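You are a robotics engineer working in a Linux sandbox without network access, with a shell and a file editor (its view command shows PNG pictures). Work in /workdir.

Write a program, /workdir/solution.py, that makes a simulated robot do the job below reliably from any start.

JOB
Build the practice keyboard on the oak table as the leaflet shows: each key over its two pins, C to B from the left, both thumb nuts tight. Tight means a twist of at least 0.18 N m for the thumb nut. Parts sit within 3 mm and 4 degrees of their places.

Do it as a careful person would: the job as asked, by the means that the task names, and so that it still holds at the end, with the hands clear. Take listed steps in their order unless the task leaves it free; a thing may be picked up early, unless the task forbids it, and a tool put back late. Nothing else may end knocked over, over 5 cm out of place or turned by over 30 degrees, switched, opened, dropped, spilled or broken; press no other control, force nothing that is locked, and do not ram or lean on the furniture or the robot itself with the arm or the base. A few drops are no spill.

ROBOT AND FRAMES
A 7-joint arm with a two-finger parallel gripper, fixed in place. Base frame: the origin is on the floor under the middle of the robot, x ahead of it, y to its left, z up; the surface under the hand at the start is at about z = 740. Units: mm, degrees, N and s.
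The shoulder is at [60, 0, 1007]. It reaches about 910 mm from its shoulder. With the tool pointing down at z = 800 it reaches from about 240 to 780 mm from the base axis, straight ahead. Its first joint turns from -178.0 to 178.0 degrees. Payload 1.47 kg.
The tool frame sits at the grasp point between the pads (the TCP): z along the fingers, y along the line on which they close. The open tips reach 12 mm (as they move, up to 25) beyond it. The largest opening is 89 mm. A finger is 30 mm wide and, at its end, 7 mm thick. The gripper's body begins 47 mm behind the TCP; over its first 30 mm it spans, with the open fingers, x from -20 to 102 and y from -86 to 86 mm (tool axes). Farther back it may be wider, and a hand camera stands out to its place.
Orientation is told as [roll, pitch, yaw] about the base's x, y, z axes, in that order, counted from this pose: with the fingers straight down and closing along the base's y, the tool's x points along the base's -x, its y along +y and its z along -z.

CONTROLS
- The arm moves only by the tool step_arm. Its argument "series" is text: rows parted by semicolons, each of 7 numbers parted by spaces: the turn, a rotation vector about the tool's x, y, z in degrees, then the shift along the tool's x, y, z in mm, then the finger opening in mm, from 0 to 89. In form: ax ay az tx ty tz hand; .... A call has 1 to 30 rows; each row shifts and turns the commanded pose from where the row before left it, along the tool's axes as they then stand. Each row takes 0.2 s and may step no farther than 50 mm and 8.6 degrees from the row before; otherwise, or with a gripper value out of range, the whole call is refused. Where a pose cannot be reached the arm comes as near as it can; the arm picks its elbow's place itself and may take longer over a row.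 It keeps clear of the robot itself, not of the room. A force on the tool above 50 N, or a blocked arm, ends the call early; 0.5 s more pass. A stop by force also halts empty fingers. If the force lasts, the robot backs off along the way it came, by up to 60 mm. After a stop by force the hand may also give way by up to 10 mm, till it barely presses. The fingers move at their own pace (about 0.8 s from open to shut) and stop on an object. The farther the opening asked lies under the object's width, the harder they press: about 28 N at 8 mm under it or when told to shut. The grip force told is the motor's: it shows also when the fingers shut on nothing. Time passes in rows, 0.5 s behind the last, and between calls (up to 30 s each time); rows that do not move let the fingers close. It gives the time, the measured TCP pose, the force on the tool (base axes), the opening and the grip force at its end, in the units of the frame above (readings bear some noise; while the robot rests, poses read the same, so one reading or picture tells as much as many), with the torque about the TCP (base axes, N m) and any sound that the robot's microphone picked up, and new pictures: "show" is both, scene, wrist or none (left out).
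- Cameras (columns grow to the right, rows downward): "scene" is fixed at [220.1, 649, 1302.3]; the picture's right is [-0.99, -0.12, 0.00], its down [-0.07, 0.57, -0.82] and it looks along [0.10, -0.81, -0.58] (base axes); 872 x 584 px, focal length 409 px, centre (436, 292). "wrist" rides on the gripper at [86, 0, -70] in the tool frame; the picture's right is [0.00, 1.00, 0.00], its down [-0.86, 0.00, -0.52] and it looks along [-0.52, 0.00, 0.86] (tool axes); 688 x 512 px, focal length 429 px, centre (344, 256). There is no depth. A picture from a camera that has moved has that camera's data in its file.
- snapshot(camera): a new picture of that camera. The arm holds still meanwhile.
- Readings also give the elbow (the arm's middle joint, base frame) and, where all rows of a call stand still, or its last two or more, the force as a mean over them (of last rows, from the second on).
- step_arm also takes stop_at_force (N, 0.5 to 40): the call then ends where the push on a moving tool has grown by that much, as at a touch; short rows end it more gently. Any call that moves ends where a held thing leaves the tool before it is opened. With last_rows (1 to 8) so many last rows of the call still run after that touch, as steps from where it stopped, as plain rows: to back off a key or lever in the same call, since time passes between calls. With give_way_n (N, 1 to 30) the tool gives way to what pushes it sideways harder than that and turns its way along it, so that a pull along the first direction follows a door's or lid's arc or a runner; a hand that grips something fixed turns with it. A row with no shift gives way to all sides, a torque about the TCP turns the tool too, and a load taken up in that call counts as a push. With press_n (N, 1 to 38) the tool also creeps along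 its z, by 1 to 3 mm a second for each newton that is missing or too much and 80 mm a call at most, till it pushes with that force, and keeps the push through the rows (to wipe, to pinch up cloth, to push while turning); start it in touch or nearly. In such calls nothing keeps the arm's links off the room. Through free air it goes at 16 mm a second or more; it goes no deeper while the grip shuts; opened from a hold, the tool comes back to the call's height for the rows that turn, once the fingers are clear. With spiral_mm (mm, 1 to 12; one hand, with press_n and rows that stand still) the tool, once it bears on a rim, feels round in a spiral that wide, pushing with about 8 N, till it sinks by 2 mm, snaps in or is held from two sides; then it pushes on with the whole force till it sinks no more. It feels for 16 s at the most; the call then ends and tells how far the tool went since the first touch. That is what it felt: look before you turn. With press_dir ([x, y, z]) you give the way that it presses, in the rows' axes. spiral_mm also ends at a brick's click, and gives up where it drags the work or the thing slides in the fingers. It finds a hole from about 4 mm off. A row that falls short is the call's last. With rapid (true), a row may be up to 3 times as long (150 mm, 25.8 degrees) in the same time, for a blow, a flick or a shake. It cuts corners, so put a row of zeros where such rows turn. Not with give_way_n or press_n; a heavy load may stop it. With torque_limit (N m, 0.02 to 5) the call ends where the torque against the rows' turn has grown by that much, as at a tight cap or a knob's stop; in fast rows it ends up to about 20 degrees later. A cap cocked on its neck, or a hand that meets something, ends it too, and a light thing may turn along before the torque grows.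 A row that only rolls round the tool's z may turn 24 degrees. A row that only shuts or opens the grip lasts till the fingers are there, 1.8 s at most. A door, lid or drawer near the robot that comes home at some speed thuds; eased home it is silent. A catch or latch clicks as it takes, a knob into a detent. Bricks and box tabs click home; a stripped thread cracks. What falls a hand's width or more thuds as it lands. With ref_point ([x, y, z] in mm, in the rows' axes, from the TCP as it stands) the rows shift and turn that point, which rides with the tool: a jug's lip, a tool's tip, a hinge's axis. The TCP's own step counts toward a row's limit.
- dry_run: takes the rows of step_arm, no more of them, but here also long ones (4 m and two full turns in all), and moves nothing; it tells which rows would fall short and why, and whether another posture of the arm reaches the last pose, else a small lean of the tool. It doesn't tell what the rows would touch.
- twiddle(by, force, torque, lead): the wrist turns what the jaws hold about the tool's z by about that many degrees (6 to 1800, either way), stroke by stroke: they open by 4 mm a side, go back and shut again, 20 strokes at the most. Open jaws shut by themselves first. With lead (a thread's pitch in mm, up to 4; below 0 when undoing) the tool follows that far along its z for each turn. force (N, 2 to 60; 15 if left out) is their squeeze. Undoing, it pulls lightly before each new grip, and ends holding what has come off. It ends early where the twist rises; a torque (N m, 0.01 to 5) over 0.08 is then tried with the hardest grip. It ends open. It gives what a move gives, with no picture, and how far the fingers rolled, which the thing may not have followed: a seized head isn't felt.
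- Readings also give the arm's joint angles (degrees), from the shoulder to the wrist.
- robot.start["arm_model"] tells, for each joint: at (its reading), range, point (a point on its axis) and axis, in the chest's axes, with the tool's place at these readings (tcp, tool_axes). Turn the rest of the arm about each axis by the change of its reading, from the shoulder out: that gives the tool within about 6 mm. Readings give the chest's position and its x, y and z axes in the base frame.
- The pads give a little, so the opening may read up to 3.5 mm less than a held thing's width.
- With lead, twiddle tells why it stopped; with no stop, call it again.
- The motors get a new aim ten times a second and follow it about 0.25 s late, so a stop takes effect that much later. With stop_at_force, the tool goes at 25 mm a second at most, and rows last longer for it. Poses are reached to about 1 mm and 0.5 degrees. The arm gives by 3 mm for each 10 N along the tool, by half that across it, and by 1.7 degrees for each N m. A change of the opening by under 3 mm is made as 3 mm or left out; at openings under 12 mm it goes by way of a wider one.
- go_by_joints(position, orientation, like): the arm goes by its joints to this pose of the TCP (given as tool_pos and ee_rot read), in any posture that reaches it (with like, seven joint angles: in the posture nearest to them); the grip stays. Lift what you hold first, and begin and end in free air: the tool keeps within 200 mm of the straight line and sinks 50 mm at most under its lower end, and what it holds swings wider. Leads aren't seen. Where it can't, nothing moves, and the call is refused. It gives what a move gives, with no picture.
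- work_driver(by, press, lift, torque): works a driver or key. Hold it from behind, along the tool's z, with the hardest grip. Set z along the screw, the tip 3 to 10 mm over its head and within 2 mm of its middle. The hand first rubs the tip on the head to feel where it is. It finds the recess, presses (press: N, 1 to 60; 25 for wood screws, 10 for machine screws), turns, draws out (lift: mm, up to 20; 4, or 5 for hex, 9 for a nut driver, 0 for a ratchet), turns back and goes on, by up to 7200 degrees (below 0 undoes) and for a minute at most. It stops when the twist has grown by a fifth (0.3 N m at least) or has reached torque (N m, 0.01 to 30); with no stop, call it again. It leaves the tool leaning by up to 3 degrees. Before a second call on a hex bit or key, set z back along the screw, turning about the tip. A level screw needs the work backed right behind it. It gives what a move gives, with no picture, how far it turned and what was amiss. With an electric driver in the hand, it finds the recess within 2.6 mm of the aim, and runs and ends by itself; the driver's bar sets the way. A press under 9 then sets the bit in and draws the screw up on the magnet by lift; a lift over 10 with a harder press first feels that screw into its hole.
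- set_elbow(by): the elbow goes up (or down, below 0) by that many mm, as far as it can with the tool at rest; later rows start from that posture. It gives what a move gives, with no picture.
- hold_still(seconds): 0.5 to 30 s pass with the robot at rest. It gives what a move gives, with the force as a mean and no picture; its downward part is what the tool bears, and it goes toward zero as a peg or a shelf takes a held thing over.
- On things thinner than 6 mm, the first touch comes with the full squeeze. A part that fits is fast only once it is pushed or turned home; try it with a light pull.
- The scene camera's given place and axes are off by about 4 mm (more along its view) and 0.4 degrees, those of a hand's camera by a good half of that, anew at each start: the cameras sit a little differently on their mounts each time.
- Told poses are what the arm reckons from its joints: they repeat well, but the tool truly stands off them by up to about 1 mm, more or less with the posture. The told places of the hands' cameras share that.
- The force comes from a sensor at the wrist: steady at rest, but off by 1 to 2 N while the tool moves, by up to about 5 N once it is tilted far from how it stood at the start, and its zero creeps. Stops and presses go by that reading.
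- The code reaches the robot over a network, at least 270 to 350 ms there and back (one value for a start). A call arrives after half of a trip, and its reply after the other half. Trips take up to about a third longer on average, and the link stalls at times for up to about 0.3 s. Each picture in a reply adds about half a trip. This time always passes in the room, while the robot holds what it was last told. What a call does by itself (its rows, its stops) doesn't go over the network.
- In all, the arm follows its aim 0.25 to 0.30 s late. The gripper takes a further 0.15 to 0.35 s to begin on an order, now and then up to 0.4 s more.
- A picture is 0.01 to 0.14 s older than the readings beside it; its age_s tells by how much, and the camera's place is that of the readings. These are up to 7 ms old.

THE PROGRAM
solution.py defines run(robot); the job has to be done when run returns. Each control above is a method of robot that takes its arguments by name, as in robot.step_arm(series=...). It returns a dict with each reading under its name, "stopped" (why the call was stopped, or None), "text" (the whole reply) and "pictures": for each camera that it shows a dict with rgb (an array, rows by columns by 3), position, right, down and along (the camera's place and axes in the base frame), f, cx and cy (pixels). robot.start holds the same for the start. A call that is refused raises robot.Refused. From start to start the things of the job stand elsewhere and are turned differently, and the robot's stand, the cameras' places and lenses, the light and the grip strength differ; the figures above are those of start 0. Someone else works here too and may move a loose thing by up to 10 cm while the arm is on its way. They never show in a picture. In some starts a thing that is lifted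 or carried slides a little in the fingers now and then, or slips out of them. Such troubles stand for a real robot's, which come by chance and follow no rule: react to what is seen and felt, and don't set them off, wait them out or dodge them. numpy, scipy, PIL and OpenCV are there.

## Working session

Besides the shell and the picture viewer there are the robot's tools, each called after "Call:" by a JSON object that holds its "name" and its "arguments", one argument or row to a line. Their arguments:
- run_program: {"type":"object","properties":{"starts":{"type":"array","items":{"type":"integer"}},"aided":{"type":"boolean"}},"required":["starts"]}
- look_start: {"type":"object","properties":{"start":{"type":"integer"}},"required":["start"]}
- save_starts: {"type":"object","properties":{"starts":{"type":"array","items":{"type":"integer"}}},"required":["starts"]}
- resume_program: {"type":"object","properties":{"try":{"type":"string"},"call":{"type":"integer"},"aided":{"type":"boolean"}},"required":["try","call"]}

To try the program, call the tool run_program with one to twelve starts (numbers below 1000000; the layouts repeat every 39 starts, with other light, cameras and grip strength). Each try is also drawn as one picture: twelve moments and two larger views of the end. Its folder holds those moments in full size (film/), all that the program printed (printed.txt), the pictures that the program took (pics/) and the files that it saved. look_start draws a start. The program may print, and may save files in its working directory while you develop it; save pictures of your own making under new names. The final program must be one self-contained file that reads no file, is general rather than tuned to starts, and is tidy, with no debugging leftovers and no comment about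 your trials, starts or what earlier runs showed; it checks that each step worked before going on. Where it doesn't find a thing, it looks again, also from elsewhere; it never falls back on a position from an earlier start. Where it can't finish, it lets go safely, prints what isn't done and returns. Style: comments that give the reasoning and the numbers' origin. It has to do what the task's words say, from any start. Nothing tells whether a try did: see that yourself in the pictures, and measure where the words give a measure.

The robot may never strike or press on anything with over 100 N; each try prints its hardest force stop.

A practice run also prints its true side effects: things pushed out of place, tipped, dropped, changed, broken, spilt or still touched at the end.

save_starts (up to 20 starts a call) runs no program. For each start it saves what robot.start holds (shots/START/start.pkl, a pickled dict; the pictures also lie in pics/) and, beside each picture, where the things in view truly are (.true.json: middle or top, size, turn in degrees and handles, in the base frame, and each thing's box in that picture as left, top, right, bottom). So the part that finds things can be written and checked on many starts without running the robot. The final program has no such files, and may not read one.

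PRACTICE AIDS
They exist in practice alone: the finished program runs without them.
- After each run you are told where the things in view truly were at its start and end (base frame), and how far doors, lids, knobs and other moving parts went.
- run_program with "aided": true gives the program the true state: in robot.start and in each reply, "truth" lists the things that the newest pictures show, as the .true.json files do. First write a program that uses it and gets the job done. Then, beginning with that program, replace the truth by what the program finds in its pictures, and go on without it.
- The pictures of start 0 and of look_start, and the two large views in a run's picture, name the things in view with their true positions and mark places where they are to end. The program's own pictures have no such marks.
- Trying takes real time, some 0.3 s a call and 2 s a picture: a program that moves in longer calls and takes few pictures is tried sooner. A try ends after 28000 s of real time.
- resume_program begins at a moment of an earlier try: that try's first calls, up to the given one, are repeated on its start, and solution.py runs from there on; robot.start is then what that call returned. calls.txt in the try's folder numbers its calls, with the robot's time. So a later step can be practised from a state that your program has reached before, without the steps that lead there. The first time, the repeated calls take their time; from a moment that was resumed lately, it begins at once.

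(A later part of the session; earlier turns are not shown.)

```bash
cd /workdir/src; wc -l *.py; cat f_job.py
```

```text
   72 a_head.py
  120 b_things.py
  136 c_arm.py
  540 d_vision.py
  114 e_plan.py
  643 f_job.py
 1625 total
# ---------------------------------------------------------------- the job

Hold = namedtuple('Hold', 'places tips opening pins lowest')
# places: where along the part the fingers go; they then pass between the rows of pins and leave the holes in view.
# tips: the fingertips' height over the part's underside.  opening: round the part, to take it and to leave it.
# pins: the top of what the part goes over.  lowest: the fingertips stay above the neighbours, whose top this is.
HOLDS = {'white': Hold((-26, 23), 7, 20, PIN_TOP, KEY_TOP),
         'sharp': Hold((-26, 23), 7, 20, PIN_TOP, KEY_TOP),
         'block': Hold((37,), 20, 35, STUD_TOP, KEY_TOP),
         'rail': Hold((20,), 6, 22, STUD_TOP, KEY_TOP + 12),
         'nut': Hold((0,), 3, 35, STUD_TOP, NUT_SEAT)}
CARRY = 96.         # a carried part's underside over the table, clear of the studs
LOOK_OPENING = 50.  # leaves a part in view between the fingers
# Holes leave about 0.7 mm of play, and the hand is off by about as much: after a miss it tries the next millimetre.
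NUDGES = [pose(x, y) for x, y in sorted(product(range(-2, 3), repeat=2), key=np.linalg.norm)[:13]]
TWIST, LEAST_TWIST = .27, .21   # N m: the job asks for 0.18
PITCH = 1.          # the studs are M6
IN_HAND = np.array([10, .5, 3, .5, 3, .3])   # the pads leave a part free only to slide and tip between them


class Job:
    def __init__(self, robot):
        self.robot, self.arm = robot, Arm(robot)
        self.camera = Camera(robot.start['pictures']['wrist'], self.arm.at)
        self.frame = self.leaflet = None
        self.loose = []     # the parts on the table
        self.built = []     # the parts on the frame
        self.spots = []     # where long parts have lain: known to be bare table
        self.bumps = []     # tool poses at which the fingers have met something
        self.held = None    # the part in the fingers, with its pose on the tool
        self.todo = [list(step) for step in STEPS]

    # ---- moving

    def room(self, points, ignore=None):
        """The least gap between these points and anything known."""
        points = points.reshape(-1, 3)
        gaps = [radius(points.T).min() - 90]
        if self.leaflet is not None:
            gaps.append(gap_to_leaflet(self.leaflet, points) - 5)
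        if self.frame is not None:
            gaps += [gap_to(Part(shape, self.frame), points) for shape in (BOARD, PINS)]
        return min(gaps + [gap_to(part, points) for part in self.loose + self.built if part is not ignore])

    def can_reach(self, *poses):
        return all(abs(arc_of(T)[3]) < 168 and self.arm.joints(T) is not None for T in poses)

    def route(self, goal, opening, around=None):
        """Poses and joint angles that lead to goal, if need be by way of a higher or nearer arc; or None."""
        arm, body = self.arm, hand_points(opening)
        if self.held:
            body = np.vstack([body, apply(self.held.pose, part_points(self.held.shape))])
        start, end = arc_of(arm.aim), arc_of(goal)
        start[3] = np.clip(start[3], -165, 165)
        routes = [[start, end]] + [[start, (start + end) / 2 + [0, 0, up, 0, 0, 0], end] for up in (0, 30)]
        for aside, up, r in product((0, 10, -10), (10, 80, 200), (650, 570, 490, 410, 330)):
            z = max(start[2], end[2]) + up
            routes.append([start, np.r_[r, start[1] + aside, z, start[3:]], np.r_[r, end[1] + aside, z, end[3:]], end])
        ends = np.array([apply(T, body) for T in (arm.forward(arm.angles)[0], goal)])
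        for route in routes:
            poses = stages(route)
            angles = [arm.joints(T) for T in poses]
            if any(q is None for q in angles):
                continue
            way = np.array([apply(T, body) for a, b in zip([arm.angles] + angles, angles) for T in arm.path(a, b)])
            if self.room(way) > min(14, self.room(ends) - 1) and way[..., 2].min() > ends[..., 2].min() - 10 \
                    and (around is None or gap_to(around, way) > 0):
                return list(zip(poses, angles))
        return None

    def travel(self, goal, opening=None, around=None):
        arm = self.arm
        if opening is not None and abs(arm.width - opening) > 3:
            arm.grip(opening)
        route = self.route(goal, arm.width, around)
        if route is None:
            raise Trouble('there is no free way for the hand')
        for T, angles in route:
            self.arrive(T, arm.swing(T, angles))

    def arrive(self, goal, stopped):
        if stopped or np.linalg.norm((self.arm.at - goal)[:3, 3]) > 8:
            raise Trouble(stopped or 'the arm has fallen short')

    def move(self, goal, step=15, opening=None):
        self.arrive(goal, self.arm.line(goal, step, opening))

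    def feel(self, goal, step, force):
        """Move straight and gently.  False if something was in the way."""
        return not self.arm.line(goal, step, stop_at_force=force)

    # ---- looking

    def look(self):
        view = View(self.robot.snapshot(camera='wrist')['pictures']['wrist'], self.arm.width, self.camera)
        if self.leaflet is not None:
            view.hide(apply(self.leaflet, LEAFLET))
        return view

    def overlook(self, *stations):
        """Pictures from above, one from each radius and bearing that the hand can get to."""
        views = []
        for r, toward in stations:
            toward = min(toward, MAST - 35)
            # Leaning 31 degrees, the camera looks straight down.  Farther out it passes over the leaflet.
            T = hand_pose(0, 0, 0, toward, np.interp(r, (400, 450, 700, 790), (22, 31, 31, 50)))
            T[:3, 3] = np.r_[polar(r, toward), np.interp(r, (380, 600), (1100, 1170))] \
                - T[:3, :3] @ self.camera.on_tool[:3, 3]
            with suppress(Trouble):
                self.travel(T, 89)
                views.append(self.look())
        if not views:
            raise Trouble('the hand cannot get to where it could see')
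        return views

    def look_round(self, attempt):
        """Two arcs of overlapping pictures that cover the table on both sides of the frame."""
        shift, near, far = ((0, 390, 690), (12, 480, 780), (-12, 340, 600))[attempt % 3]
        toward = bearing(self.frame[:2, 3]) + shift
        return self.overlook(*[(far, toward + turn) for turn in (-42, -14, 14, 42)],
                             *[(near, toward + turn) for turn in (58, 29, 0, -29, -58)])

    def look_at(self, point):
        """Renew what is known of the table round a point, with views from four sides."""
        r, aside = radius(point), np.degrees(120 / max(radius(point), 340))
        self.update(self.overlook(*[(np.clip(r + out, 340, 780), bearing(point) + turn)
                                    for out, turn in ((-30, -aside), (100, 0), (-30, aside), (-130, 0))]))

    def survey(self, attempt=0):
        """Find the frame, learn how the camera sits, and find the leaflet and the parts; three attempts at most."""
        try:
            views = self.locate(attempt)
        except Trouble:
            if attempt == 2:
                raise
            self.camera.reset()
            self.frame = self.leaflet = None
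            return self.survey(attempt + 1)
        self.loose = find_parts(views, self.frame)
        if self.missing():
            self.loose = find_parts(views + self.look_round(attempt + 1), self.frame)

    def locate(self, attempt):
        """Place the frame and the leaflet.  Returns the views of the table that this took."""
        views = []
        for r, toward in [(420, b) for b in (15, 50, -20, 85, -55)] + [(690, b) for b in range(-50, 100, 28)]:
            views += self.overlook((r + 30 * attempt, toward + 9 * attempt))
            self.frame = find_frame(views)
            if self.frame is not None:
                break
        else:
            raise Trouble('the frame is not to be seen')
        views += self.look_round(attempt)
        self.camera.balance(views, self.frame)
        self.leaflet = find_leaflet(views, self.frame)
        if self.leaflet is None:
            raise Trouble('the leaflet is not to be seen')
        for view in views:
            view.hide(apply(self.leaflet, LEAFLET))
        self.calibrate(views)
        return views

    def missing(self):
        """How many parts of each shape are still needed and not known to lie on the table."""
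        return Counter(place.shape for step in self.todo for place in step) \
            - Counter(part.shape.upright for part in self.loose)

    def calibrate(self, views):
        """Views of the felts from all sides show how the camera sits; those from where keys go in place the frame."""
        close = []
        for x, y, z, yaw in ((-30, -20, 180, -100), (-30, 20, 180, 100), (0, 45, 120, 0), (0, -45, 120, 0)):
            self.travel(self.frame @ hand_pose(x, y, z, yaw), 89)
            close.append(self.look())
        leeway = [10, 10, 1, 1e-3, 1e-3, 5]
        frame, tally = fit(FRAME, self.frame, views + close, leeway, (20, 10, 5, 3, 1.5), calibrate=True)
        frame, tally = fit(FRAME, frame, close[2:], leeway, (2, 1.5))
        if agreement(tally) < .7:
            raise Trouble('the frame cannot be measured')
        self.frame = frame

    def update(self, views):
        """Take the parts that these views show in place of those remembered there."""
        found = [part for part in find_parts(views, self.frame) if part.shape.kind == 'nut'
                 or Part(part.shape, fit(part.shape, part.pose, views, [10, 5, 4, 1, 2, 3], (4, 2))[0]).flat]
        for part in self.loose:
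            if any(other.covers(part.spine, 2).mean() > .3 for other in found):
                continue
            if not any(view.colours(part.spine)[1].all() for view in views):
                found.append(part)
            elif part.flat and not part.shape.quarters:   # a hole may have been at the rim of the picture
                found += filter(None, [confirm(part.shape, part.pose, views)])
        before, self.loose = self.loose, found
        wanted = dict([(shape, count) for shape, count in self.missing().items() if shape is not NUT][:3])
        if wanted:
            self.loose += find_fallen(views, wanted, self.loose + self.built, self.frame, before)
        if self.missing()[NUT]:
            self.loose += find_tumbled(views, self.missing()[NUT], self.loose + [Part(BOARD, self.frame)])
        if self.missing()[NUT]:
            self.loose += find_nuts_on_keys(views, self.loose, self.frame)

    # ---- taking a part

    def clearance(self, T, opening, part):
        """The room for the fingers round a part; 3 mm less for each time that they have met something there."""
        bumps = sum(np.linalg.norm((T - bump)[:3, 3]) < 10 and abs(T[:3, 1] @ bump[:3, 1]) > .95 for bump in self.bumps)
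        return min(self.room(apply(T, hand_points(opening)), part), 10) - 3 * bumps

    def upright_grasp(self, part, ignore=None):
        """A grasp with which the part can be set in, or None."""
        hold, width, options = HOLDS[part.shape.kind], part.shape.width, []
        turns = {'rail': (0, 180), 'nut': range(0, 360, 30)}.get(part.shape.kind, (0,))
        for (rank, x), turn in product(enumerate(hold.places), turns):
            tool = pose(yaw=turn) @ hand_pose(x, 0, hold.tips + tip_length(width), 0)
            T = part.pose @ tool
            gap = self.clearance(T, hold.opening, ignore or part)
            if gap > -.5 and self.can_reach(T, raised(T, CARRY)):
                # Close beside a neighbour the fingers open 3 mm less.
                grasp = Grasp(tool, width, hold.opening - 3 * (gap < 3))
                options.append((min(gap, 5) - rank - abs(arc_of(T)[3]) / 200, grasp))
        return max(options, key=lambda option: option[0])[1] if options else None

    def can_take(self, part, grasp, ignore=None):
        T = part.pose @ grasp.tool
        return self.clearance(T, grasp.opening, ignore or part) > 1 \
            and apply(T, hand_points(grasp.opening))[:, 2].min() > TABLE + .5 \
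            and self.room(apply(T @ pose(z=-CARRY), hand_points(LOOK_OPENING)), part) > 10 \
            and self.can_reach(T, raised(T, 40), T @ pose(z=-CARRY))

    def ready(self, part, ignore=None):
        """Whether a part can be dealt with where it lies: taken to be set in or, if it has fallen over, righted."""
        if not part.flat:
            return False
        if not part.shape.quarters:
            return bool(self.upright_grasp(part, ignore))
        if part.shape.upright is NUT:
            return any(self.can_take(part, grasp, ignore) for grasp, _ in tipping_grasps(part.shape))
        return self.can_take(part, slanting_grasp(part.shape), ignore)

    def free_spots(self, part, ready=True):
        """Poses in which the part can lie on the table (ready, and with reach to spare), the nearest first."""
        shape = part.shape
        places = [spot @ pose(yaw=turn) @ pose(-shape.middle[0]) @ shape.rest
                  for spot, turn in product(self.spots, (0, 180))]
        places = [T for T in places if self.room(apply(T, part_points(shape)), part) > 3
                  and (not ready or all(self.ready(Part(shape, pose(x) @ T), part) for x in (0, 8)))]
        return sorted(places, key=lambda T: np.linalg.norm(Part(shape, T).spine - part.spine))

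    def take(self, part, grasp):
        """Look closely and grip."""
        shape = part.shape
        self.travel(part.pose @ grasp.tool @ pose(z=-CARRY), LOOK_OPENING)
        views = [self.look()]
        seen, tally = fit(shape, part.pose, views, reaches=(12, 6, 3, 1.5))
        # On the keyboard a part's edges stand out less than on the table.
        if agreement(tally) < (.6 if part.flat else .4) \
                or not shape.quarters and agreement(tally[len(shape.solids):]) < .4:
            raise Trouble(f'the {shape.name} is not where it was')
        if shape is BLOCK and part.flat and upside_down(seen, views):
            raise Trouble(f'the {shape.name} lies upside down')
        part.pose = seen
        self.close_on(part, grasp)
        self.loose.remove(part)
        if shape.kind in ('white', 'sharp', 'block') and part.flat:
            self.spots.append(pose(*part.middle[:2], TABLE, yaw_of(part.pose)))

    def close_on(self, part, grasp):
        arm, T = self.arm, part.pose @ grasp.tool
        self.move(T @ pose(z=-50), opening=grasp.opening)
        self.move(T @ pose(z=-36))
        if not self.feel(T, 3, 5) and np.linalg.norm((arm.at - T)[:3, 3]) > 3:
            self.bumps.append(T)
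            raise Trouble(f'the fingers met something at the {part.shape.name}')
        arm.grip(0)
        if not grasp.width - 4 < arm.width < max(grasp.width + 3, grasp.opening - 2):
            raise Trouble(f'the {part.shape.name} is not in the fingers')
        self.held = Part(part.shape, inv(grasp.tool))
< truncated lines 284-331 >
...each(*poses):
                return stand
        raise Trouble(f'there is no room to turn the {upright.name} over')

    def turn_over(self, part):
        """Right a fallen part.  The fingers cannot lay it on a side that they hold, so it is stood on end between."""
        upright, stand = part.shape.upright, self.standing_room(part)
        self.take(part, slanting_grasp(part.shape))
        self.lift()
        self.carry_to(stand @ inv(part.shape.turn))
        self.put_down(stand @ inv(part.shape.turn))
        grasp, pole = slanting_grasp(upright), Part(POLE, pose(*apply(stand, upright.middle)[:2], TABLE))
        self.travel(stand @ grasp.tool @ pose(z=-CARRY), around=pole)
        self.close_on(Part(upright, stand), grasp)
        self.move(raised(self.arm.aim, CARRY))
        self.look_at(self.lay_aside().middle)

    def tip_over(self, nut):
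        """Turn a fallen nut a quarter nearer to upright."""
        grasp, leave = next(pair for pair in tipping_grasps(nut.shape) if self.can_take(nut, pair[0]))
        self.take(nut, grasp)
        self.lift()
        self.held = Part(NUT, inv(leave))
        self.look_at(self.lay_aside().middle)

    def plan_shift(self, part):
        """How to get a part to a spot where it is ready, or at least flat: a grasp, the spot, whether to drag it."""
        carry, places = None, self.free_spots(part) + ([] if part.flat else self.free_spots(part, False))
        for grasp in any_grasps(part.shape) if places else ():
            if not self.can_take(part, grasp):
                continue
            T, hand = part.pose @ grasp.tool, hand_points(grasp.opening)
            body = np.vstack([hand, apply(inv(grasp.tool), part_points(part.shape))])
            needed = min(5, self.room(apply(T, body), part) - 1)
            for place in places:
                end = place @ grasp.eased
                if self.room(apply(end, hand), part) < 3 or not self.can_reach(end, raised(end, CARRY)):
                    continue
                # Drawn over the table it cannot fall; but turned far, its end would sweep unknown ground.
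                way = blend(raised(T, 4), raised(end, 4))
                if part.flat and abs(wrap(yaw_of(place) - yaw_of(part.pose))) < 45 and self.can_reach(*way[::4]) \
                        and self.room(np.array([apply(step, body) for step in way]), part) > needed:
                    return grasp, place, True
                carry = carry or (grasp, place, False)
            if carry:
                break
        return carry

    def shift(self, part):
        """Move a part that is not ready to a better spot."""
        grasp, place, drag = self.plan_shift(part)
        self.take(part, grasp)
        self.held.pose = inv(grasp.eased)
        if drag:
            self.move(raised(self.arm.aim, 4))
            if not self.feel(raised(place @ grasp.eased, 4), 10, 8):
                raise Trouble(f'the {part.shape.name} met something on its way')
        else:
            self.lift()
            self.carry_to(place)
        self.put_down(place)
        self.loose.append(Part(part.shape, place))
        self.look_at(self.loose[-1].middle)

    def at_hand(self, shape):
        """The nearest part of this shape that can be taken upright, with the grasp; or None."""
        for part in sorted(self.loose, key=lambda part: radius(part.middle)):
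            grasp = part.shape is shape and part.flat and self.upright_grasp(part)
            if grasp:
                return part, grasp
        return None

    def distance(self, shape):
        """Zero for a part that lies ready; else how far out the nearest of its shape is."""
        if self.at_hand(shape):
            return 0
        return min((radius(part.middle) for part in self.loose if part.shape is shape), default=np.inf)

    def fetch(self, shape):
        """End with a part of this shape upright in the fingers.  What has fallen on other things goes first."""
        for _ in range(8):
            stray = [part for part in self.loose if not part.flat and self.plan_shift(part)]
            parts = [part for part in self.loose if part.shape.upright is shape]
            choice = self.at_hand(shape)
            if choice and not stray:
                self.take(*choice)
                return self.lift()
            if not stray + parts:
                break
            parts.sort(key=lambda part: (part.shape.quarters > 0, radius(part.middle)))
            part = next((part for part in stray + parts if self.ready(part) or self.plan_shift(part)), None)
            if part is None:
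                raise Trouble(f'the {shape.name} cannot be reached')
            if not self.ready(part):
                self.shift(part)
            elif part.shape.upright is NUT:
                self.tip_over(part)
            else:
                self.turn_over(part)
        raise Trouble(f'no {shape.name} lies ready')

    # ---- setting it in

    def measure(self):
        """Learn how the part sits in the fingers now."""
        view, shape, best = self.look(), self.held.shape, (0, None)
        for slide in (0, -6, 6, -12, 12):
            T, tally = fit(shape, view.tool @ self.held.pose @ pose(slide), [view], IN_HAND, (16, 8, 4, 2))
            best = max(best, (min(agreement(tally), agreement(tally[len(shape.solids):])), T), key=lambda b: b[0])
            if best[0] > .6:
                break
        if best[0] < .4:
            raise Trouble(f'the {shape.name} cannot be made out in the fingers')
        self.held.pose = inv(view.tool) @ best[1]

    def measuring_pose(self, goal):
        """High over goal, and askew, so that no edge on the frame can be taken for one of the held part."""
        return raised(goal, TABLE + CARRY - goal[2, 3]) @ inv(self.held.pose) @ pose(yaw=12)

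    def come_over(self, goal):
        """Bring the held part to just over the pins.  Returns how far their tops are above goal."""
        height = self.frame[2, 3] + HOLDS[self.held.shape.kind].pins - goal[2, 3]
        if self.arm.aim[2, 3] < self.measuring_pose(goal)[2, 3] - 5:
            self.move(raised(self.arm.aim, self.measuring_pose(goal)[2, 3] - self.arm.aim[2, 3]), 8)
        self.move(self.measuring_pose(goal))
        self.measure()
        self.move(raised(goal, height + 14) @ inv(self.held.pose))
        for gap in (7, 2.5):   # each step corrects the one before
            self.move(raised(goal, height + gap) @ inv(self.held.pose), 2)
        return height

    def lower(self, T, height, above):
        """Lower the held part from over its pins till the tool is that far above T.  False if it stays on them."""
        arm = self.arm
        if self.feel(raised(T, max(height - 4, above)), 1, 3) and self.feel(raised(T, above), 2, 3.5):
            return True
        # A stud can stop a part twice: at its tip and at the end of its thread.  Keys would tip in the fingers.
        for _ in range(3 if self.held.shape.kind in ('block', 'rail', 'nut') else 0):
            if arm.at[2, 3] < T[2, 3] + above + 1.5:
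                break
            arm.spiral()
        return arm.at[2, 3] < T[2, 3] + above + 1.5

    def touch(self, top):
        """Press the shut fingers on what is under them.  Returns how far above this height they are stopped."""
        arm = self.arm
        T = raised(arm.aim, top + tip_length(0) - arm.aim[2, 3])
        self.move(raised(T, 30))
        arm.grip(0)
        self.move(raised(T, 20))
        self.feel(raised(T, -6), 2, 6)
        stand = arm.at[2, 3] - T[2, 3]
        self.move(raised(T, 30))
        return stand

    def seated(self, shape, goal):
        """Check a part that has just been left: a key by sight, the others by a push on their top."""
        if shape.kind in ('block', 'rail'):
            return abs(self.touch(goal[2, 3] + shape.height)) < 3
        self.move(raised(self.arm.aim, 25))
        self.move(raised(self.arm.aim, 35), opening=89)
        return sits(shape, goal, self.look())

    def set_in(self, goal):
        """Lower the held part over its pins as far as the fingers have room, and let it slide home."""
        arm, shape = self.arm, self.held.shape
        hold = HOLDS[shape.kind]
        for nudge in NUDGES:
            height = self.come_over(nudge @ goal)
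            T = nudge @ goal @ inv(self.held.pose)
            x, _, z = apply(inv(self.frame) @ T, hand_points(arm.width)).T
            # Where the part has slid, the fingers may come down over a row of pins.
            over_pins = np.minimum(abs(x), abs(x - 47)) < 5
            above = max((np.where(over_pins, max(PIN_TOP, hold.lowest), hold.lowest) + 1.5 - z).max(), .5)
            if not self.lower(T, height, above):
                continue
            T = raised(arm.aim, T[2, 3] + above - arm.aim[2, 3])
            arm.through([T] * 3, hold.opening - 2)
            self.held = None
            if self.seated(shape, goal):
                return
            # If it has stuck on the way down, the fingers can take it again where they left it.
            arm.grip(hold.opening - 2)
            self.move(raised(T, 25))
            self.feel(T, 2, 3)
            arm.grip(0)
            if arm.width < shape.width - 4:
                if shape.kind in ('white', 'sharp'):   # it lies lower than the fingertips, so it is down after all
                    return
                raise Trouble(f'the {shape.name} does not sit right and cannot be taken again')
            self.held = Part(shape, inv(T) @ raised(goal, 5))
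            self.move(raised(T, 25), 5)
        raise Trouble(f'the {shape.name} does not go over its pins')

    def start_nut(self, goal):
        """Set the held nut on its stud, whose tip enters it by 5 mm before the thread bites."""
        for nudge in NUDGES:
            height = self.come_over(nudge @ goal)
            if self.lower(nudge @ goal @ inv(self.held.pose), height, height - 4):
                self.feel(raised(self.arm.aim, -5), 1, 4)
                self.arm.grip(HOLDS['nut'].opening)
                nut, self.held = self.arm.at @ self.held.pose, None
                return nut
        raise Trouble('the thumb nut does not go on its stud')

    def screw(self, nut, way, torque, lowest):
        """One run of strokes on a nut, from over its axis.  Returns whether the twist rose to that torque."""
        arm = self.arm
        z = max(arm.aim[2, 3], lowest + HOLDS['nut'].tips + tip_length(NUT.width))
        self.move(hand_pose(*nut[:2, 3], z, yaw_of(arm.aim)))
        return 'torque asked' in (arm.order('twiddle', by=1800 * way, force=15, torque=torque, lead=PITCH * way) or '')

    def tighten(self, nut, seat):
        """Screw a nut down; its six turns take three runs.  A weak grip is asked for less at the end."""
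        for torque in [TWIST] * 6 + [LEAST_TWIST] * 2:
            tight = self.screw(nut, 1, torque, seat)
            if self.arm.width < NUT.width:
                raise Trouble('the thumb nut is no longer on its stud')
            if tight:
                break
        stand = self.touch(seat + NUT.height)
        if stand > 2.5:
            self.unscrew(nut, seat + stand)
            raise Trouble('the thumb nut has jammed on its way down')
        if not tight:
            print('A thumb nut is down, but the fingers slip before it is tight.')

    def unscrew(self, nut, height):
        """End with the nut in the fingers."""
        arm, tool = self.arm, hand_pose(0, 0, HOLDS['nut'].tips + tip_length(NUT.width), 0)
        arm.grip(HOLDS['nut'].opening)
        self.feel(raised(arm.aim, height + tool[2, 3] - arm.aim[2, 3]), 3, 5)
        for _ in range(6):
            self.screw(nut, -1, 3 * TWIST, height)
            if arm.width < NUT.width + 2:
                arm.grip(0)
                self.held = Part(NUT, inv(tool))
                break

    def install(self, place):
        goal = self.frame @ place.pose
        if self.held:
            self.let_go()
        self.fetch(place.shape)
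        if place.shape is NUT:   # any turn will do, so the wrist takes the middle of its range
            goal = goal @ pose(yaw=-arc_of(goal @ inv(self.held.pose))[3])
        if place.shape is RAIL and (self.arm.at @ self.held.pose)[:3, 0] @ goal[:3, 0] < 0:   # its ends are alike
            goal = goal @ pose(yaw=180)
        self.travel(self.measuring_pose(goal))
        if place.shape is NUT:
            self.tighten(self.start_nut(goal), goal[2, 3])
        else:
            self.set_in(goal)
        self.built.append(Part(place.shape, goal))
        self.rise()

    def rise(self):
        """Draw the hand back along its fingers till it is clear of everything on the table."""
        self.arm.line(self.arm.aim @ pose(z=min(self.arm.aim[2, 3] - TABLE - CARRY - 30, 0)), 15)

    # ---- when something has gone wrong

    def let_go(self):
        """Draw the hand back.  What it still holds is laid on the table."""
        arm = self.arm
        if arm.width < 5:
            self.held = None
        if not self.held:
            arm.grip(min(arm.width + 8, 89))
        self.rise()
        if self.held:
            self.lay_aside()

    def recover(self, shape, attempt):
        """Look again: first where the hand was, then all round, and each time from elsewhere."""
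        here = self.arm.at[:2, 3]
        self.let_go()
        self.look_at(here)
        if self.missing()[shape] or attempt > 1:
            self.update(self.look_round(attempt))

    def build(self):
        for step in self.todo:
            failures = Counter()
            while step:
                # What is out of easy reach or has failed twice waits for the rest of its step, which makes room.
                place = min(step, key=lambda place: (failures[place.name] // 2, self.distance(place.shape)))
                try:
                    self.install(place)
                    step.remove(place)
                except Trouble:
                    failures[place.name] += 1
                    if failures[place.name] == 6:
                        raise
                    for _ in range(3):
                        with suppress(Trouble):
                            self.recover(place.shape, failures[place.name])
                            break

    def withdraw(self):
        """End with empty fingers, well clear.  A part for which there is no spot is set down where the hand is."""
        with suppress(Trouble):
            self.let_go()
        with suppress(Trouble):
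            if self.held:
                self.feel(raised(self.arm.aim, TABLE - self.arm.aim[2, 3]), 3, 3)
                self.arm.grip(self.arm.width + 8)
                self.rise()
            self.move(raised(self.arm.aim, 80))


def run(robot):
    job = Job(robot)
    try:
        job.survey()
        job.build()
        print('The keyboard is built.')
    except Trouble as trouble:
        print(f'Stopped: {trouble}.  Not fitted:', ', '.join(place.name for step in job.todo for place in step))
    job.withdraw()
```

```bash
cd /workdir; sed -n 528,680p runs/044_start126/trace.txt | cut -c1-190
```

```text
#447 t768  rise<install<build (-13.81 20.67 127.56 | 89.96 -1.40 0.10) F 0.4 0.3 0.0 M -0.02 0.08 0.0 w 0.0 22.1 q 39 15 3 114 0 50 -92
== left thumb nut at call 447
#448 t770  grip<travel<take (-13.88 20.74 127.16 | 89.96 -1.40 0.20) F 0.4 0.3 0.1 M -0.03 0.07 0.0 w 49.7 0.0 q 39 15 3 114 0 50 -92
#449 t773 go_by_joints travel<take<fetch (-174.70 -396.20 124.66 | -50.64 -0.10 0.00) F 0.5 0.5 -0.3 M -0.07 0.1 0.0 w 49.7 0.1 q -5 23 0 104 0 52 0
#450 snapshot look<take<fetch view 76
   fit thumb nut take<fetch<install (-174.46 -395.98 0.66 | -51.41 -0.00 0.00) moved [ 0.21 -0.04 -0.  ] [-0.   -0.   -0.65] [[48, 48], [24, 24]]
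#451 t775  move<close_on<take (-174.55 -395.63 79.06 | -51.14 -0.10 0.10) F 0.4 0.4 0.1 M -0.05 0.07 0.0 w 34.3 0.1 q -5 27 0 106 0 46 0
#452 t776  move<close_on<take (-174.27 -395.49 65.76 | -51.14 -0.20 0.10) F 0.9 0.4 0.1 M -0.04 0.12 0.01 w 34.8 0.1 q -5 28 0 106 0 44 0
#453 t780  feel<close_on<take (-174.41 -395.21 28.56 | -51.14 -0.10 0.10) F 0.4 0.4 -0.2 M -0.04 0.07 0.01 w 34.3 0.2 q -5 32 0 107 0 40 0
#454 t781  grip<close_on<take (-174.27 -395.49 29.06 | -51.14 -0.10 0.10) F 0.5 0.1 0.2 M -0.04 0.08 0.01 w 25.2 28.0 q -5 32 0 107 0 40 0
#455 t783  move<lift<fetch (-174.41 -395.63 69.36 | -51.14 -0.10 0.10) F 0.1 0.9 -0.6 M -0.12 0.04 0.0 w 25.2 28.0 q -5 28 0 106 0 45 0
#456 t784  move<lift<fetch (-174.98 -395.21 124.36 | -51.14 -0.10 0.10) F 0.5 0.5 -0.6 M -0.07 0.08 0.0 w 25.2 28.0 q -5 23 0 104 0 52 0
#457 t786 go_by_joints travel<install<build (-3.23 -20.50 125.66 | -15.74 0.40 0.60) F -4.0 10.8 -0.1 M -1.06 -0.29 0.08 w 0.0 22.4 q 36 17 2 111 0 50 9 stopped: the held thing left the tool
   !! TROUBLE the held thing left the tool; the commanded pose is now the measured one travel<install<build
#458 t788  grip<let_go<recover (-4.52 -38.60 125.96 | -17.24 0.30 -0.10) F 0.3 0.5 -0.5 M -0.07 0.05 0.0 w 7.9 0.1 q 35 18 1 111 0 51 9
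#459 t789  rise<let_go<recover (-4.52 -38.60 126.86 | -17.24 0.30 -0.10) F 0.5 0.4 -0.5 M -0.06 0.07 -0.01 w 7.9 0.0 q 35 18 1 111 0 51 9
#460 t792  grip<travel<overlook (-4.59 -38.53 126.76 | -17.24 0.30 -0.10) F 0.5 0.4 -0.6 M -0.05 0.09 0.0 w 88.8 0.0 q 35 18 1 111 0 51 9
#461 t794 go_by_joints travel<overlook<look_at (-92.54 -115.18 294.56 | -19.04 -31.00 -0.10) F 0.4 0.7 -0.4 M -0.06 0.02 -0.03 w 88.8 0.1 q 26 -23 0 141 0 31 0
#462 snapshot look<overlook<look_at view 77
#463 t797 go_by_joints travel<overlook<look_at (58.35 -28.11 326.66 | -6.64 -30.80 0.10) F 0.4 0.0 -0.5 M 0.04 0.03 0.03 w 88.8 0.1 q 32 0 6 112 0 36 0
#464 snapshot look<overlook<look_at view 78
#465 t800 go_by_joints travel<overlook<look_at (-72.02 90.85 294.66 | 6.36 -31.10 0.00) F 0.3 0.1 -0.4 M 0.03 0.03 0.01 w 88.8 0.2 q 50 -24 1 141 0 31 0
#466 snapshot look<overlook<look_at view 79
#467 t802 go_by_joints travel<overlook<look_at (-184.94 0.14 269.66 | -6.44 -22.10 0.10) F 0.5 0.6 -0.8 M -0.03 0.04 0.01 w 88.8 0.1 q 38 -44 0 154 0 47 0
#468 snapshot look<overlook<look_at view 80
   parts 2 thu(542,244,27)0.71 thu(684,36,3)1.00
== left thumb nut at call 468
#469 t806  grip<travel<take (-184.66 0.42 269.66 | -6.34 -22.10 0.10) F 0.2 0.6 -0.5 M -0.05 0.02 -0.01 w 49.9 0.0 q 38 -44 0 154 0 47 0
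#470 t809 go_by_joints travel<take<fetch (-61.97 -379.59 125.46 | -42.04 0.30 0.00) F 0.6 0.3 -0.1 M -0.04 0.1 0.01 w 49.9 0.0 q 4 36 -1 83 0 60 0
#471 snapshot look<take<fetch view 81
   fit thumb nut take<fetch<install (-62.00 -379.12 0.66 | -41.34 -0.00 0.00) moved [ 0.41  0.09 -0.  ] [-0.   -0.    0.45] [[48, 48], [24, 24]]
#472 t811  move<close_on<take (-61.90 -378.11 78.96 | -41.44 0.10 0.00) F 0.4 0.2 -0.1 M -0.02 0.07 0.01 w 34.8 0.2 q 4 39 0 86 0 54 0
#473 t812  move<close_on<take (-61.83 -378.74 65.66 | -41.44 0.10 0.00) F 0.4 0.6 -0.2 M -0.08 0.08 0.01 w 34.8 0.0 q 4 40 0 86 0 53 0
#474 t816  feel<close_on<take (-61.69 -378.60 28.76 | -41.44 0.10 0.00) F 0.3 0.3 0.1 M -0.02 0.06 0.01 w 34.8 0.0 q 3 43 0 87 0 49 0
#475 t818  grip<close_on<take (-61.83 -378.46 28.46 | -41.44 0.10 0.00) F 0.2 0.2 -0.1 M -0.02 0.06 0.01 w 25.7 27.8 q 3 43 0 87 0 48 0
#476 t819  move<lift<fetch (-61.69 -379.17 68.96 | -41.44 0.10 0.00) F 1.0 -0.1 -0.5 M 0.01 0.14 0.0 w 0.0 22.8 q 3 40 0 86 0 53 0 stopped in row 3: the held thing left the tool; the command
   !! TROUBLE stopped in row 3: the held thing left the tool; the commanded pose is now the measured one move<lift<fetch
#477 t821  grip<let_go<recover (-61.62 -379.24 69.16 | -41.44 0.10 0.00) F 0.9 0.0 -0.4 M 0.01 0.14 0.0 w 7.9 0.1 q 3 40 0 86 0 53 0
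#478 t823  rise<let_go<recover (-61.55 -379.73 126.96 | -41.44 -0.00 0.00) F 0.5 0.7 0.0 M -0.08 0.08 0.0 w 7.9 0.1 q 3 35 0 83 0 60 0
#479 t825  grip<travel<overlook (-61.48 -379.66 126.76 | -41.44 0.10 0.00) F 0.6 0.8 -0.2 M -0.1 0.09 0.0 w 88.8 0.1 q 3 35 0 83 0 60 0
#480 t827 go_by_joints travel<overlook<look_at (-190.68 -406.51 325.86 | -52.64 -31.20 0.00) F 0.5 0.4 -0.9 M -0.05 0.0 -0.03 w 88.8 0.2 q -1 -6 -5 120 -1 35 0
#481 snapshot look<overlook<look_at view 82
#482 t830 go_by_joints travel<overlook<look_at (-8.20 -428.35 324.26 | -41.84 -36.20 0.00) F 0.3 0.2 -0.9 M 0.0 -0.04 0.0 w 88.8 0.0 q 3 18 0 92 0 32 0
#483 snapshot look<overlook<look_at view 83
#484 t832 go_by_joints travel<overlook<look_at (-49.93 -248.15 326.06 | -30.64 -31.10 -0.10) F 1.0 -0.1 0.0 M 0.02 0.11 0.03 w 88.8 0.2 q 9 -6 4 119 0 35 0
#485 snapshot look<overlook<look_at view 84
#486 t835 go_by_joints travel<overlook<look_at (-186.20 -267.36 293.86 | -41.44 -31.10 -0.20) F 0.0 0.4 -0.9 M -0.04 -0.06 -0.03 w 88.8 0.1 q 3 -24 0 142 0 31 0
#487 snapshot look<overlook<look_at view 85
   parts 2 thu(542,243,27)0.76 thu(684,37,3)1.00
#488 t839 go_by_joints travel<overlook<look_round (-230.31 -439.43 327.06 | -57.94 -31.10 0.00) F 0.4 0.0 -0.7 M 0.0 0.0 0.0 w 88.8 0.1 q -11 -5 -1 118 0 35 0
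#489 snapshot look<overlook<look_round view 86
#490 t842 go_by_joints travel<overlook<look_round (-42.78 -245.82 327.16 | -30.34 -30.90 -0.10) F 0.2 0.4 -0.4 M -0.02 0.0 -0.01 w 88.8 0.0 q 12 -5 2 118 0 35 0
#491 snapshot look<overlook<look_round view 87
#492 t845 go_by_joints travel<overlook<look_round (33.63 15.75 326.96 | -2.34 -31.20 0.00) F 0.4 0.0 -0.2 M 0.02 0.05 0.03 w 88.8 0.0 q 39 -5 3 118 0 35 0
#493 snapshot look<overlook<look_round view 88
#494 t847 go_by_joints travel<overlook<look_round (-23.24 282.73 326.76 | 26.16 -31.00 -0.20) F 0.6 0.4 0.0 M -0.04 0.1 0.04 w 88.8 0.0 q 68 -5 2 119 0 35 0
#495 snapshot look<overlook<look_round view 89
#496 t851 go_by_joints travel<overlook<look_round (-314.89 229.62 264.36 | 41.86 -21.90 -0.30) F 0.7 0.8 -0.1 M -0.1 0.1 0.04 w 88.8 0.1 q 85 -59 1 161 1 56 -1
#497 snapshot look<overlook<look_round view 90
#498 t853 go_by_joints travel<overlook<look_round (-248.72 102.08 264.16 | 12.96 -21.90 0.10) F 0.1 0.3 -0.2 M -0.03 0.02 -0.01 w 88.8 0.0 q 57 -59 0 161 1 56 0
#499 snapshot look<overlook<look_round view 91
#500 t855 go_by_joints travel<overlook<look_round (-253.07 -41.74 264.26 | -15.94 -22.10 0.20) F 0.8 0.6 -0.2 M -0.05 0.11 0.0 w 88.8 0.0 q 28 -60 0 162 0 55 0
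#501 snapshot look<overlook<look_round view 92
#502 t857 go_by_joints travel<overlook<look_round (-326.06 -165.50 264.36 | -45.24 -22.00 0.00) F 0.1 0.7 -0.4 M -0.09 0.0 -0.03 w 88.8 0.0 q 0 -59 0 161 0 56 0
#503 snapshot look<overlook<look_round view 93
#504 go_by_joints travel<overlook<look_round REFUSED it found no way there; nothing moved
   !! TROUBLE it found no way there; nothing moved travel<overlook<look_round
#505 t861  travel<overlook<look_round (-449.51 -238.46 264.06 | -73.64 -21.90 -0.10) F 0.6 0.2 -0.5 M -0.04 0.06 -0.02 w 88.8 0.0 q -19 -60 -7 161 -10 56 8
#506 snapshot look<overlook<look_round view 94
   parts 2 thu(542,244,27)0.81 thu(684,37,3)1.00
== right thumb nut at call 506
#507 t867  grip<travel<take (-449.43 -238.39 263.86 | -73.64 -21.90 -0.10) F 0.6 0.2 -0.5 M -0.03 0.07 -0.02 w 49.7 0.0 q -19 -60 -7 161 -10 56 8
#508 t871 go_by_joints travel<take<fetch (-61.33 -378.39 126.06 | -41.74 -0.00 -0.20) F 0.7 0.5 0.3 M -0.06 0.11 0.01 w 49.7 0.0 q 2 35 0 83 0 60 0
#509 snapshot look<take<fetch view 95
   fit thumb nut take<fetch<install (-60.60 -377.89 0.66 | -41.47 -0.00 0.00) moved [ 0.49  0.31 -0.  ] [ 0.   -0.    0.16] [[48, 48], [24, 24]]
#510 t873  move<close_on<take (-61.05 -378.25 78.96 | -41.74 0.10 -0.20) F 0.7 0.7 0.0 M -0.1 0.11 0.01 w 34.8 0.0 q 2 39 0 86 0 54 0
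#511 t875  move<close_on<take (-60.91 -377.83 63.86 | -41.74 0.10 -0.20) F 0.7 0.6 0.0 M -0.08 0.12 0.0 w 34.8 0.1 q 2 40 0 86 0 52 0
#512 t878  feel<close_on<take (-60.63 -378.39 29.06 | -41.74 0.10 -0.20) F 0.6 0.4 0.0 M -0.05 0.09 0.01 w 34.8 0.1 q 2 43 0 87 0 49 0
#513 t880  grip<close_on<take (-60.70 -378.32 29.26 | -41.24 0.10 -0.20) F 0.8 0.3 -0.1 M -0.01 0.15 0.01 w 25.2 27.6 q 2 43 0 87 -1 49 0
#514 t881  move<lift<fetch (-60.49 -378.25 69.76 | -41.24 -0.00 -0.20) F 0.9 0.3 -0.8 M -0.03 0.15 -0.01 w 25.2 27.8 q 2 40 0 86 -1 53 0
#515 t883  move<lift<fetch (-60.49 -377.54 125.26 | -41.24 0.10 -0.20) F 0.7 0.1 -0.7 M 0.01 0.13 -0.01 w 25.2 28.1 q 2 35 0 83 0 60 0
#516 t885 go_by_joints travel<install<build (-14.18 -97.42 124.66 | -26.64 -0.10 0.00) F 0.7 0.3 -0.7 M -0.03 0.11 0.0 w 25.2 28.1 q 29 18 1 111 0 50 12
#517 t886  move<come_over<start_nut (-13.90 -98.27 124.66 | -26.74 -0.10 0.00) F 0.5 0.2 -0.3 M -0.02 0.09 0.01 w 25.2 27.5 q 29 18 1 111 0 50 12
#518 snapshot look<measure<come_over view 96
   fit thumb nut measure<come_over<start_nut (-13.70 -98.09 96.00 | -26.74 -0.20 -0.10) moved [-0.31  0.34 -0.21] [-0.07 -0.14 -0.  ] [[31, 29], [24, 24]]
#519 t888  move<come_over<start_nut (-13.76 -98.41 117.46 | -14.74 -0.10 0.00) F 0.8 0.4 0.0 M -0.04 0.13 0.0 w 25.2 28.2 q 27 19 2 111 -1 49 0
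#520 t889  move<come_over<start_nut (-13.47 -99.26 109.76 | -14.84 -0.10 0.00) F 0.2 0.2 -0.4 M -0.02 0.05 0.01 w 25.2 27.8 q 27 19 2 111 -1 48 0
#521 t891  move<come_over<start_nut (-13.68 -98.34 105.36 | -14.84 -0.10 0.00) F 0.5 0.2 -0.3 M -0.03 0.09 -0.01 w 25.2 28.1 q 27 20 2 112 -1 47 1
#522 t893  feel<lower<start_nut (-13.47 -98.41 99.76 | -14.84 -0.10 0.00) F 0.5 0.6 -0.6 M -0.09 0.09 0.0 w 25.2 27.8 q 27 20 2 112 -1 46 1
#523 t894  feel<lower<start_nut (-13.90 -98.13 98.86 | -14.84 -0.10 0.00) F -0.3 0.6 -1.3 M -0.06 0.11 0.0 w 25.2 27.4 q 27 20 2 112 -1 46 1
#524 t896  feel<start_nut<install (-13.97 -98.06 98.86 | -14.84 -0.10 0.00) F 0.5 0.4 -0.1 M -0.04 0.12 0.01 w 25.2 27.9 q 27 20 2 112 -1 46 1 stopped in row 4: the force on the tool changed
#525 t897  grip<start_nut<install (-13.90 -98.13 98.86 | -14.84 -0.10 0.00) F 0.7 0.4 -0.1 M -0.05 0.12 0.01 w 35.3 0.1 q 27 20 2 112 -1 46 1
#526 t898  move<screw<tighten (-13.90 -98.13 98.86 | -14.84 -0.10 0.00) F 0.6 0.4 -0.1 M -0.04 0.11 0.0 w 35.3 0.0 q 27 20 2 112 -1 46 1
#527 t963 twiddle screw<tighten<install (-14.18 -98.13 96.26 | 154.96 0.10 -0.40) F 0.4 0.0 -0.2 M 0.0 0.07 0.0 w 38.4 0.1 q 65 26 -38 111 21 49 175 fingers rolled: 1090.0 strokes: 7
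#528 t965  move<screw<tighten (-14.11 -98.06 96.26 | 154.96 0.10 -0.40) F 0.5 0.2 0.0 M -0.03 0.08 -0.01 w 35.3 0.1 q 65 26 -38 111 21 49 175
#529 t1027 twiddle screw<tighten<install (-14.46 -97.85 93.66 | 154.56 0.10 0.30) F 0.5 0.2 -0.3 M -0.04 0.09 0.0 w 38.4 0.0 q 66 26 -39 111 22 49 175 fingers rolled: 900.0 strokes: 6
#530 t1029  move<screw<tighten (-14.46 -97.85 93.56 | 154.46 0.10 0.30) F 0.5 0.2 -0.4 M -0.04 0.08 0.0 w 35.3 0.1 q 66 26 -39 111 22 49 175
#531 t1063 twiddle screw<tighten<install (-13.97 -98.34 92.66 | -40.34 -0.70 -0.40) F 0.6 0.1 0.0 M -0.01 0.1 0.0 w 38.4 0.0 q 37 21 -7 113 2 45 23 fingers rolled: 182.0 strokes: 4 stopped: 
#532 t1064  move<touch<tighten (-13.90 -97.85 130.66 | -40.34 -0.70 -0.40) F 0.5 0.2 -0.3 M -0.02 0.08 -0.01 w 34.3 0.1 q 37 17 -7 111 2 50 24
#533 t1066  grip<touch<tighten (-13.90 -97.85 130.86 | -40.34 -0.70 -0.40) F 0.6 0.2 -0.3 M -0.02 0.1 -0.01 w 0.0 22.2 q 37 17 -7 111 2 50 24
#534 t1068  move<touch<tighten (-14.04 -98.13 121.56 | -40.34 -0.70 -0.40) F 0.8 0.2 -0.1 M -0.04 0.11 0.01 w 0.0 22.9 q 37 18 -7 111 2 49 24
#535 t1071  feel<touch<tighten (-13.61 -98.27 102.66 | -40.34 -0.70 -0.40) F 0.3 0.4 0.6 M -0.1 0.12 0.0 w 0.0 22.8 q 36 20 -6 112 2 46 24 stopped in row 13: the force on the tool changed by
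#536 t1072  move<touch<tighten (-13.97 -97.92 131.76 | -40.34 -0.70 -0.40) F 0.8 -0.3 -0.1 M 0.04 0.12 -0.01 w 0.0 22.8 q 37 17 -7 111 1 50 24
#537 t1074  rise<install<build (-13.75 -97.85 131.96 | -40.34 -0.70 -0.40) F 0.7 -0.3 -0.1 M 0.05 0.11 0.01 w 0.0 22.9 q 37 17 -7 111 1 50 24
== left thumb nut at call 537
#538 t1078  grip<travel<take (-13.75 -97.85 131.96 | -40.34 -0.70 -0.40) F 0.8 -0.4 -0.3 M 0.06 0.12 0.0 w 49.9 0.0 q 37 17 -7 111 1 50 24
#539 t1082 go_by_joints travel<take<shift (-15.55 -131.29 123.06 | 86.96 0.10 0.10) F 0.7 0.7 0.0 M -0.11 0.1 0.01 w 49.9 0.1 q 24 20 2 109 -1 51 -104
#540 snapshot look<take<shift view 97
   fit thumb nut take<shift<fetch (-13.92 -136.92 0.66 | -18.49 -0.00 0.00) moved [ 3.78 -5.01  0.  ] [ 0.   0.  -0.3] [[48, 14], [48, 2], [24, 0]]
   !! TROUBLE the thumb nut is not where it was take<shift<fetch
#541 t1084  grip<let_go<recover (-15.48 -131.08 122.86 | 86.96 0.10 0.10) F 0.7 0.4 -0.2 M -0.06 0.1 0.01 w 58.1 0.0 q 24 20 2 109 -1 51 -104
#542 t1085  rise<let_go<recover (-15.69 -131.01 126.16 | 86.96 0.10 0.10) F 0.3 0.2 -0.2 M -0.03 0.06 0.0 w 58.1 0.0 q 24 19 2 108 -1 51 -104
#543 t1088  grip<travel<overlook (-15.83 -131.01 126.16 | 86.96 0.10 0.10) F 0.3 0.2 -0.1 M -0.04 0.05 0.0 w 88.8 0.1 q 24 19 2 108 -1 51 -104
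#544 t1091 go_by_joints travel<overlook<look_at (-123.51 -206.02 298.26 | -31.24 -31.00 0.20) F 0.2 0.3 -0.6 M -0.02 -0.02 -0.02 w 88.8 0.1 q 13 -21 0 138 0 31 0
#545 snapshot look<overlook<look_at view 98
#546 t1094 go_by_joints travel<overlook<look_at (43.41 -150.85 326.46 | -18.24 -31.00 0.10) F 0.7 0.0 -0.5 M 0.02 0.05 0.03 w 88.8 0.1 q 20 2 6 110 0 36 0
#547 snapshot look<overlook<look_at view 99
#548 t1096 go_by_joints travel<overlook<look_at (-57.81 -8.15 297.96 | -5.54 -31.10 0.20) F 0.5 0.3 -0.3 M -0.01 0.05 0.01 w 88.8 0.0 q 38 -21 0 139 0 31 0
#549 snapshot look<overlook<look_at view 100
#550 t1099 go_by_joints travel<overlook<look_at (-185.99 -74.24 272.06 | -18.04 -24.00 0.00) F 0.3 -0.2 -0.8 M 0.06 -0.01 0.03 w 88.8 0.0 q 26 -41 0 153 0 44 0
#551 snapshot look<overlook<look_at view 101
   parts 1 thu(542,244,27)0.92
#552 t1104 go_by_joints travel<overlook<look_round (-74.88 -431.20 326.86 | -45.74 -31.10 -0.30) F 0.5 0.2 -0.4 M -0.01 0.03 -0.02 w 88.8 0.1 q 0 11 0 98 0 38 0
#553 snapshot look<overlook<look_round view 102
#554 t1106 go_by_joints travel<overlook<look_round (92.83 -162.27 327.76 | -18.34 -30.90 -0.10) F 0.8 -0.5 -0.5 M 0.08 0.07 0.07 w 88.8 0.1 q 27 12 0 97 0 39 1
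#555 snapshot look<overlook<look_round view 103
#556 t1109 go_by_joints travel<overlook<look_round (114.98 148.70 326.86 | 9.96 -31.00 -0.20) F 0.4 0.0 0.0 M 0.0 0.05 0.03 w 88.8 0.0 q 53 12 1 97 0 39 0
#557 snapshot look<overlook<look_round view 104
#558 t1111 go_by_joints travel<overlook<look_round (-13.30 437.79 326.66 | 37.86 -30.90 -0.20) F 0.6 0.3 -0.3 M -0.01 0.08 0.05 w 88.8 0.1 q 80 12 2 98 -1 39 0
#559 snapshot look<overlook<look_round view 105
#560 t1114 go_by_joints travel<overlook<look_round (-329.82 310.24 267.16 | 53.86 -21.90 -0.00) F 0.6 -0.2 -0.1 M 0.04 0.07 0.03 w 88.8 0.1 q 100 -46 -1 155 -1 48 1
#561 snapshot look<overlook<look_round view 106
#562 t1116 go_by_joints travel<overlook<look_round (-223.28 179.92 266.96 | 25.06 -21.80 0.30) F 0.2 0.2 0.1 M -0.04 0.03 0.01 w 88.8 0.1 q 69 -45 0 155 1 48 -1
#563 snapshot look<overlook<look_round view 107
#564 t1118 go_by_joints travel<overlook<look_round (-192.29 14.01 267.16 | -4.14 -21.90 0.30) F 0.1 0.9 0.0 M -0.11 0.02 -0.02 w 88.8 0.1 q 41 -46 0 155 0 48 0
#565 snapshot look<overlook<look_round view 108
#566 t1120 go_by_joints travel<overlook<look_round (-246.36 -145.97 267.26 | -32.94 -21.80 0.30) F 0.4 0.4 -0.8 M -0.06 0.0 -0.02 w 88.8 0.0 q 11 -46 0 155 0 48 0
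#567 snapshot look<overlook<look_round view 109
#568 t1122 go_by_joints travel<overlook<look_round (-370.96 -259.51 267.26 | -62.04 -21.80 0.10) F 0.3 0.5 -0.2 M -0.08 0.04 -0.03 w 88.8 0.0 q -16 -46 0 155 0 48 0
#569 snapshot look<overlook<look_round view 110
   parts 1 thu(542,244,27)0.86
== left thumb nut at call 569
#570 t1130  grip<travel<take (-370.47 -259.44 267.36 | -61.94 -21.80 -0.10) F 0.3 0.6 -0.2 M -0.08 0.03 -0.03 w 49.9 0.1 q -16 -46 0 155 0 48 0
#571 t1134 go_by_joints travel<take<shift (-16.32 -131.22 124.06 | 86.66 0.10 -0.10) F 0.2 0.6 -0.2 M -0.08 0.04 0.0 w 49.9 0.1 q 26 19 0 109 0 50 -104
#572 snapshot look<take<shift view 111
   fit thumb nut take<shift<fetch (-15.14 -137.68 0.66 | -18.36 -0.00 0.00) moved [ 2.7  -6.05 -0.  ] [ 0.    0.   -0.12] [[48, 7], [48, 3], [24, 0]]
   !! TROUBLE the thumb nut is not where it was take<shift<fetch
#573 t1137  grip<let_go<recover (-16.32 -131.08 123.86 | 86.66 0.10 -0.00) F 0.3 0.6 -0.2 M -0.09 0.05 0.0 w 58.1 0.1 q 26 19 0 109 0 50 -104
#574 t1138  rise<let_go<recover (-16.11 -131.15 125.96 | 86.66 0.10 -0.00) F 0.6 0.5 0.0 M -0.07 0.08 0.0 w 58.1 0.0 q 26 19 0 109 0 51 -104
#575 t1140  grip<travel<overlook (-16.18 -131.22 125.96 | 86.66 0.10 -0.00) F 0.3 0.5 -0.1 M -0.07 0.04 0.0 w 88.8 0.1 q 26 19 0 109 0 51 -104
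#576 t1144 go_by_joints travel<overlook<look_at (-123.72 -204.96 298.26 | -30.94 -30.80 0.00) F 0.1 0.3 -0.7 M -0.02 -0.04 -0.01 w 88.8 0.1 q 13 -21 0 139 0 31 0
#577 snapshot look<overlook<look_at view 112
#578 t1146 go_by_joints travel<overlook<look_at (43.20 -151.63 328.16 | -18.44 -31.10 0.30) F 0.4 0.3 -0.7 M -0.02 0.0 0.0 w 88.8 0.0 q 19 2 6 110 0 36 0
```

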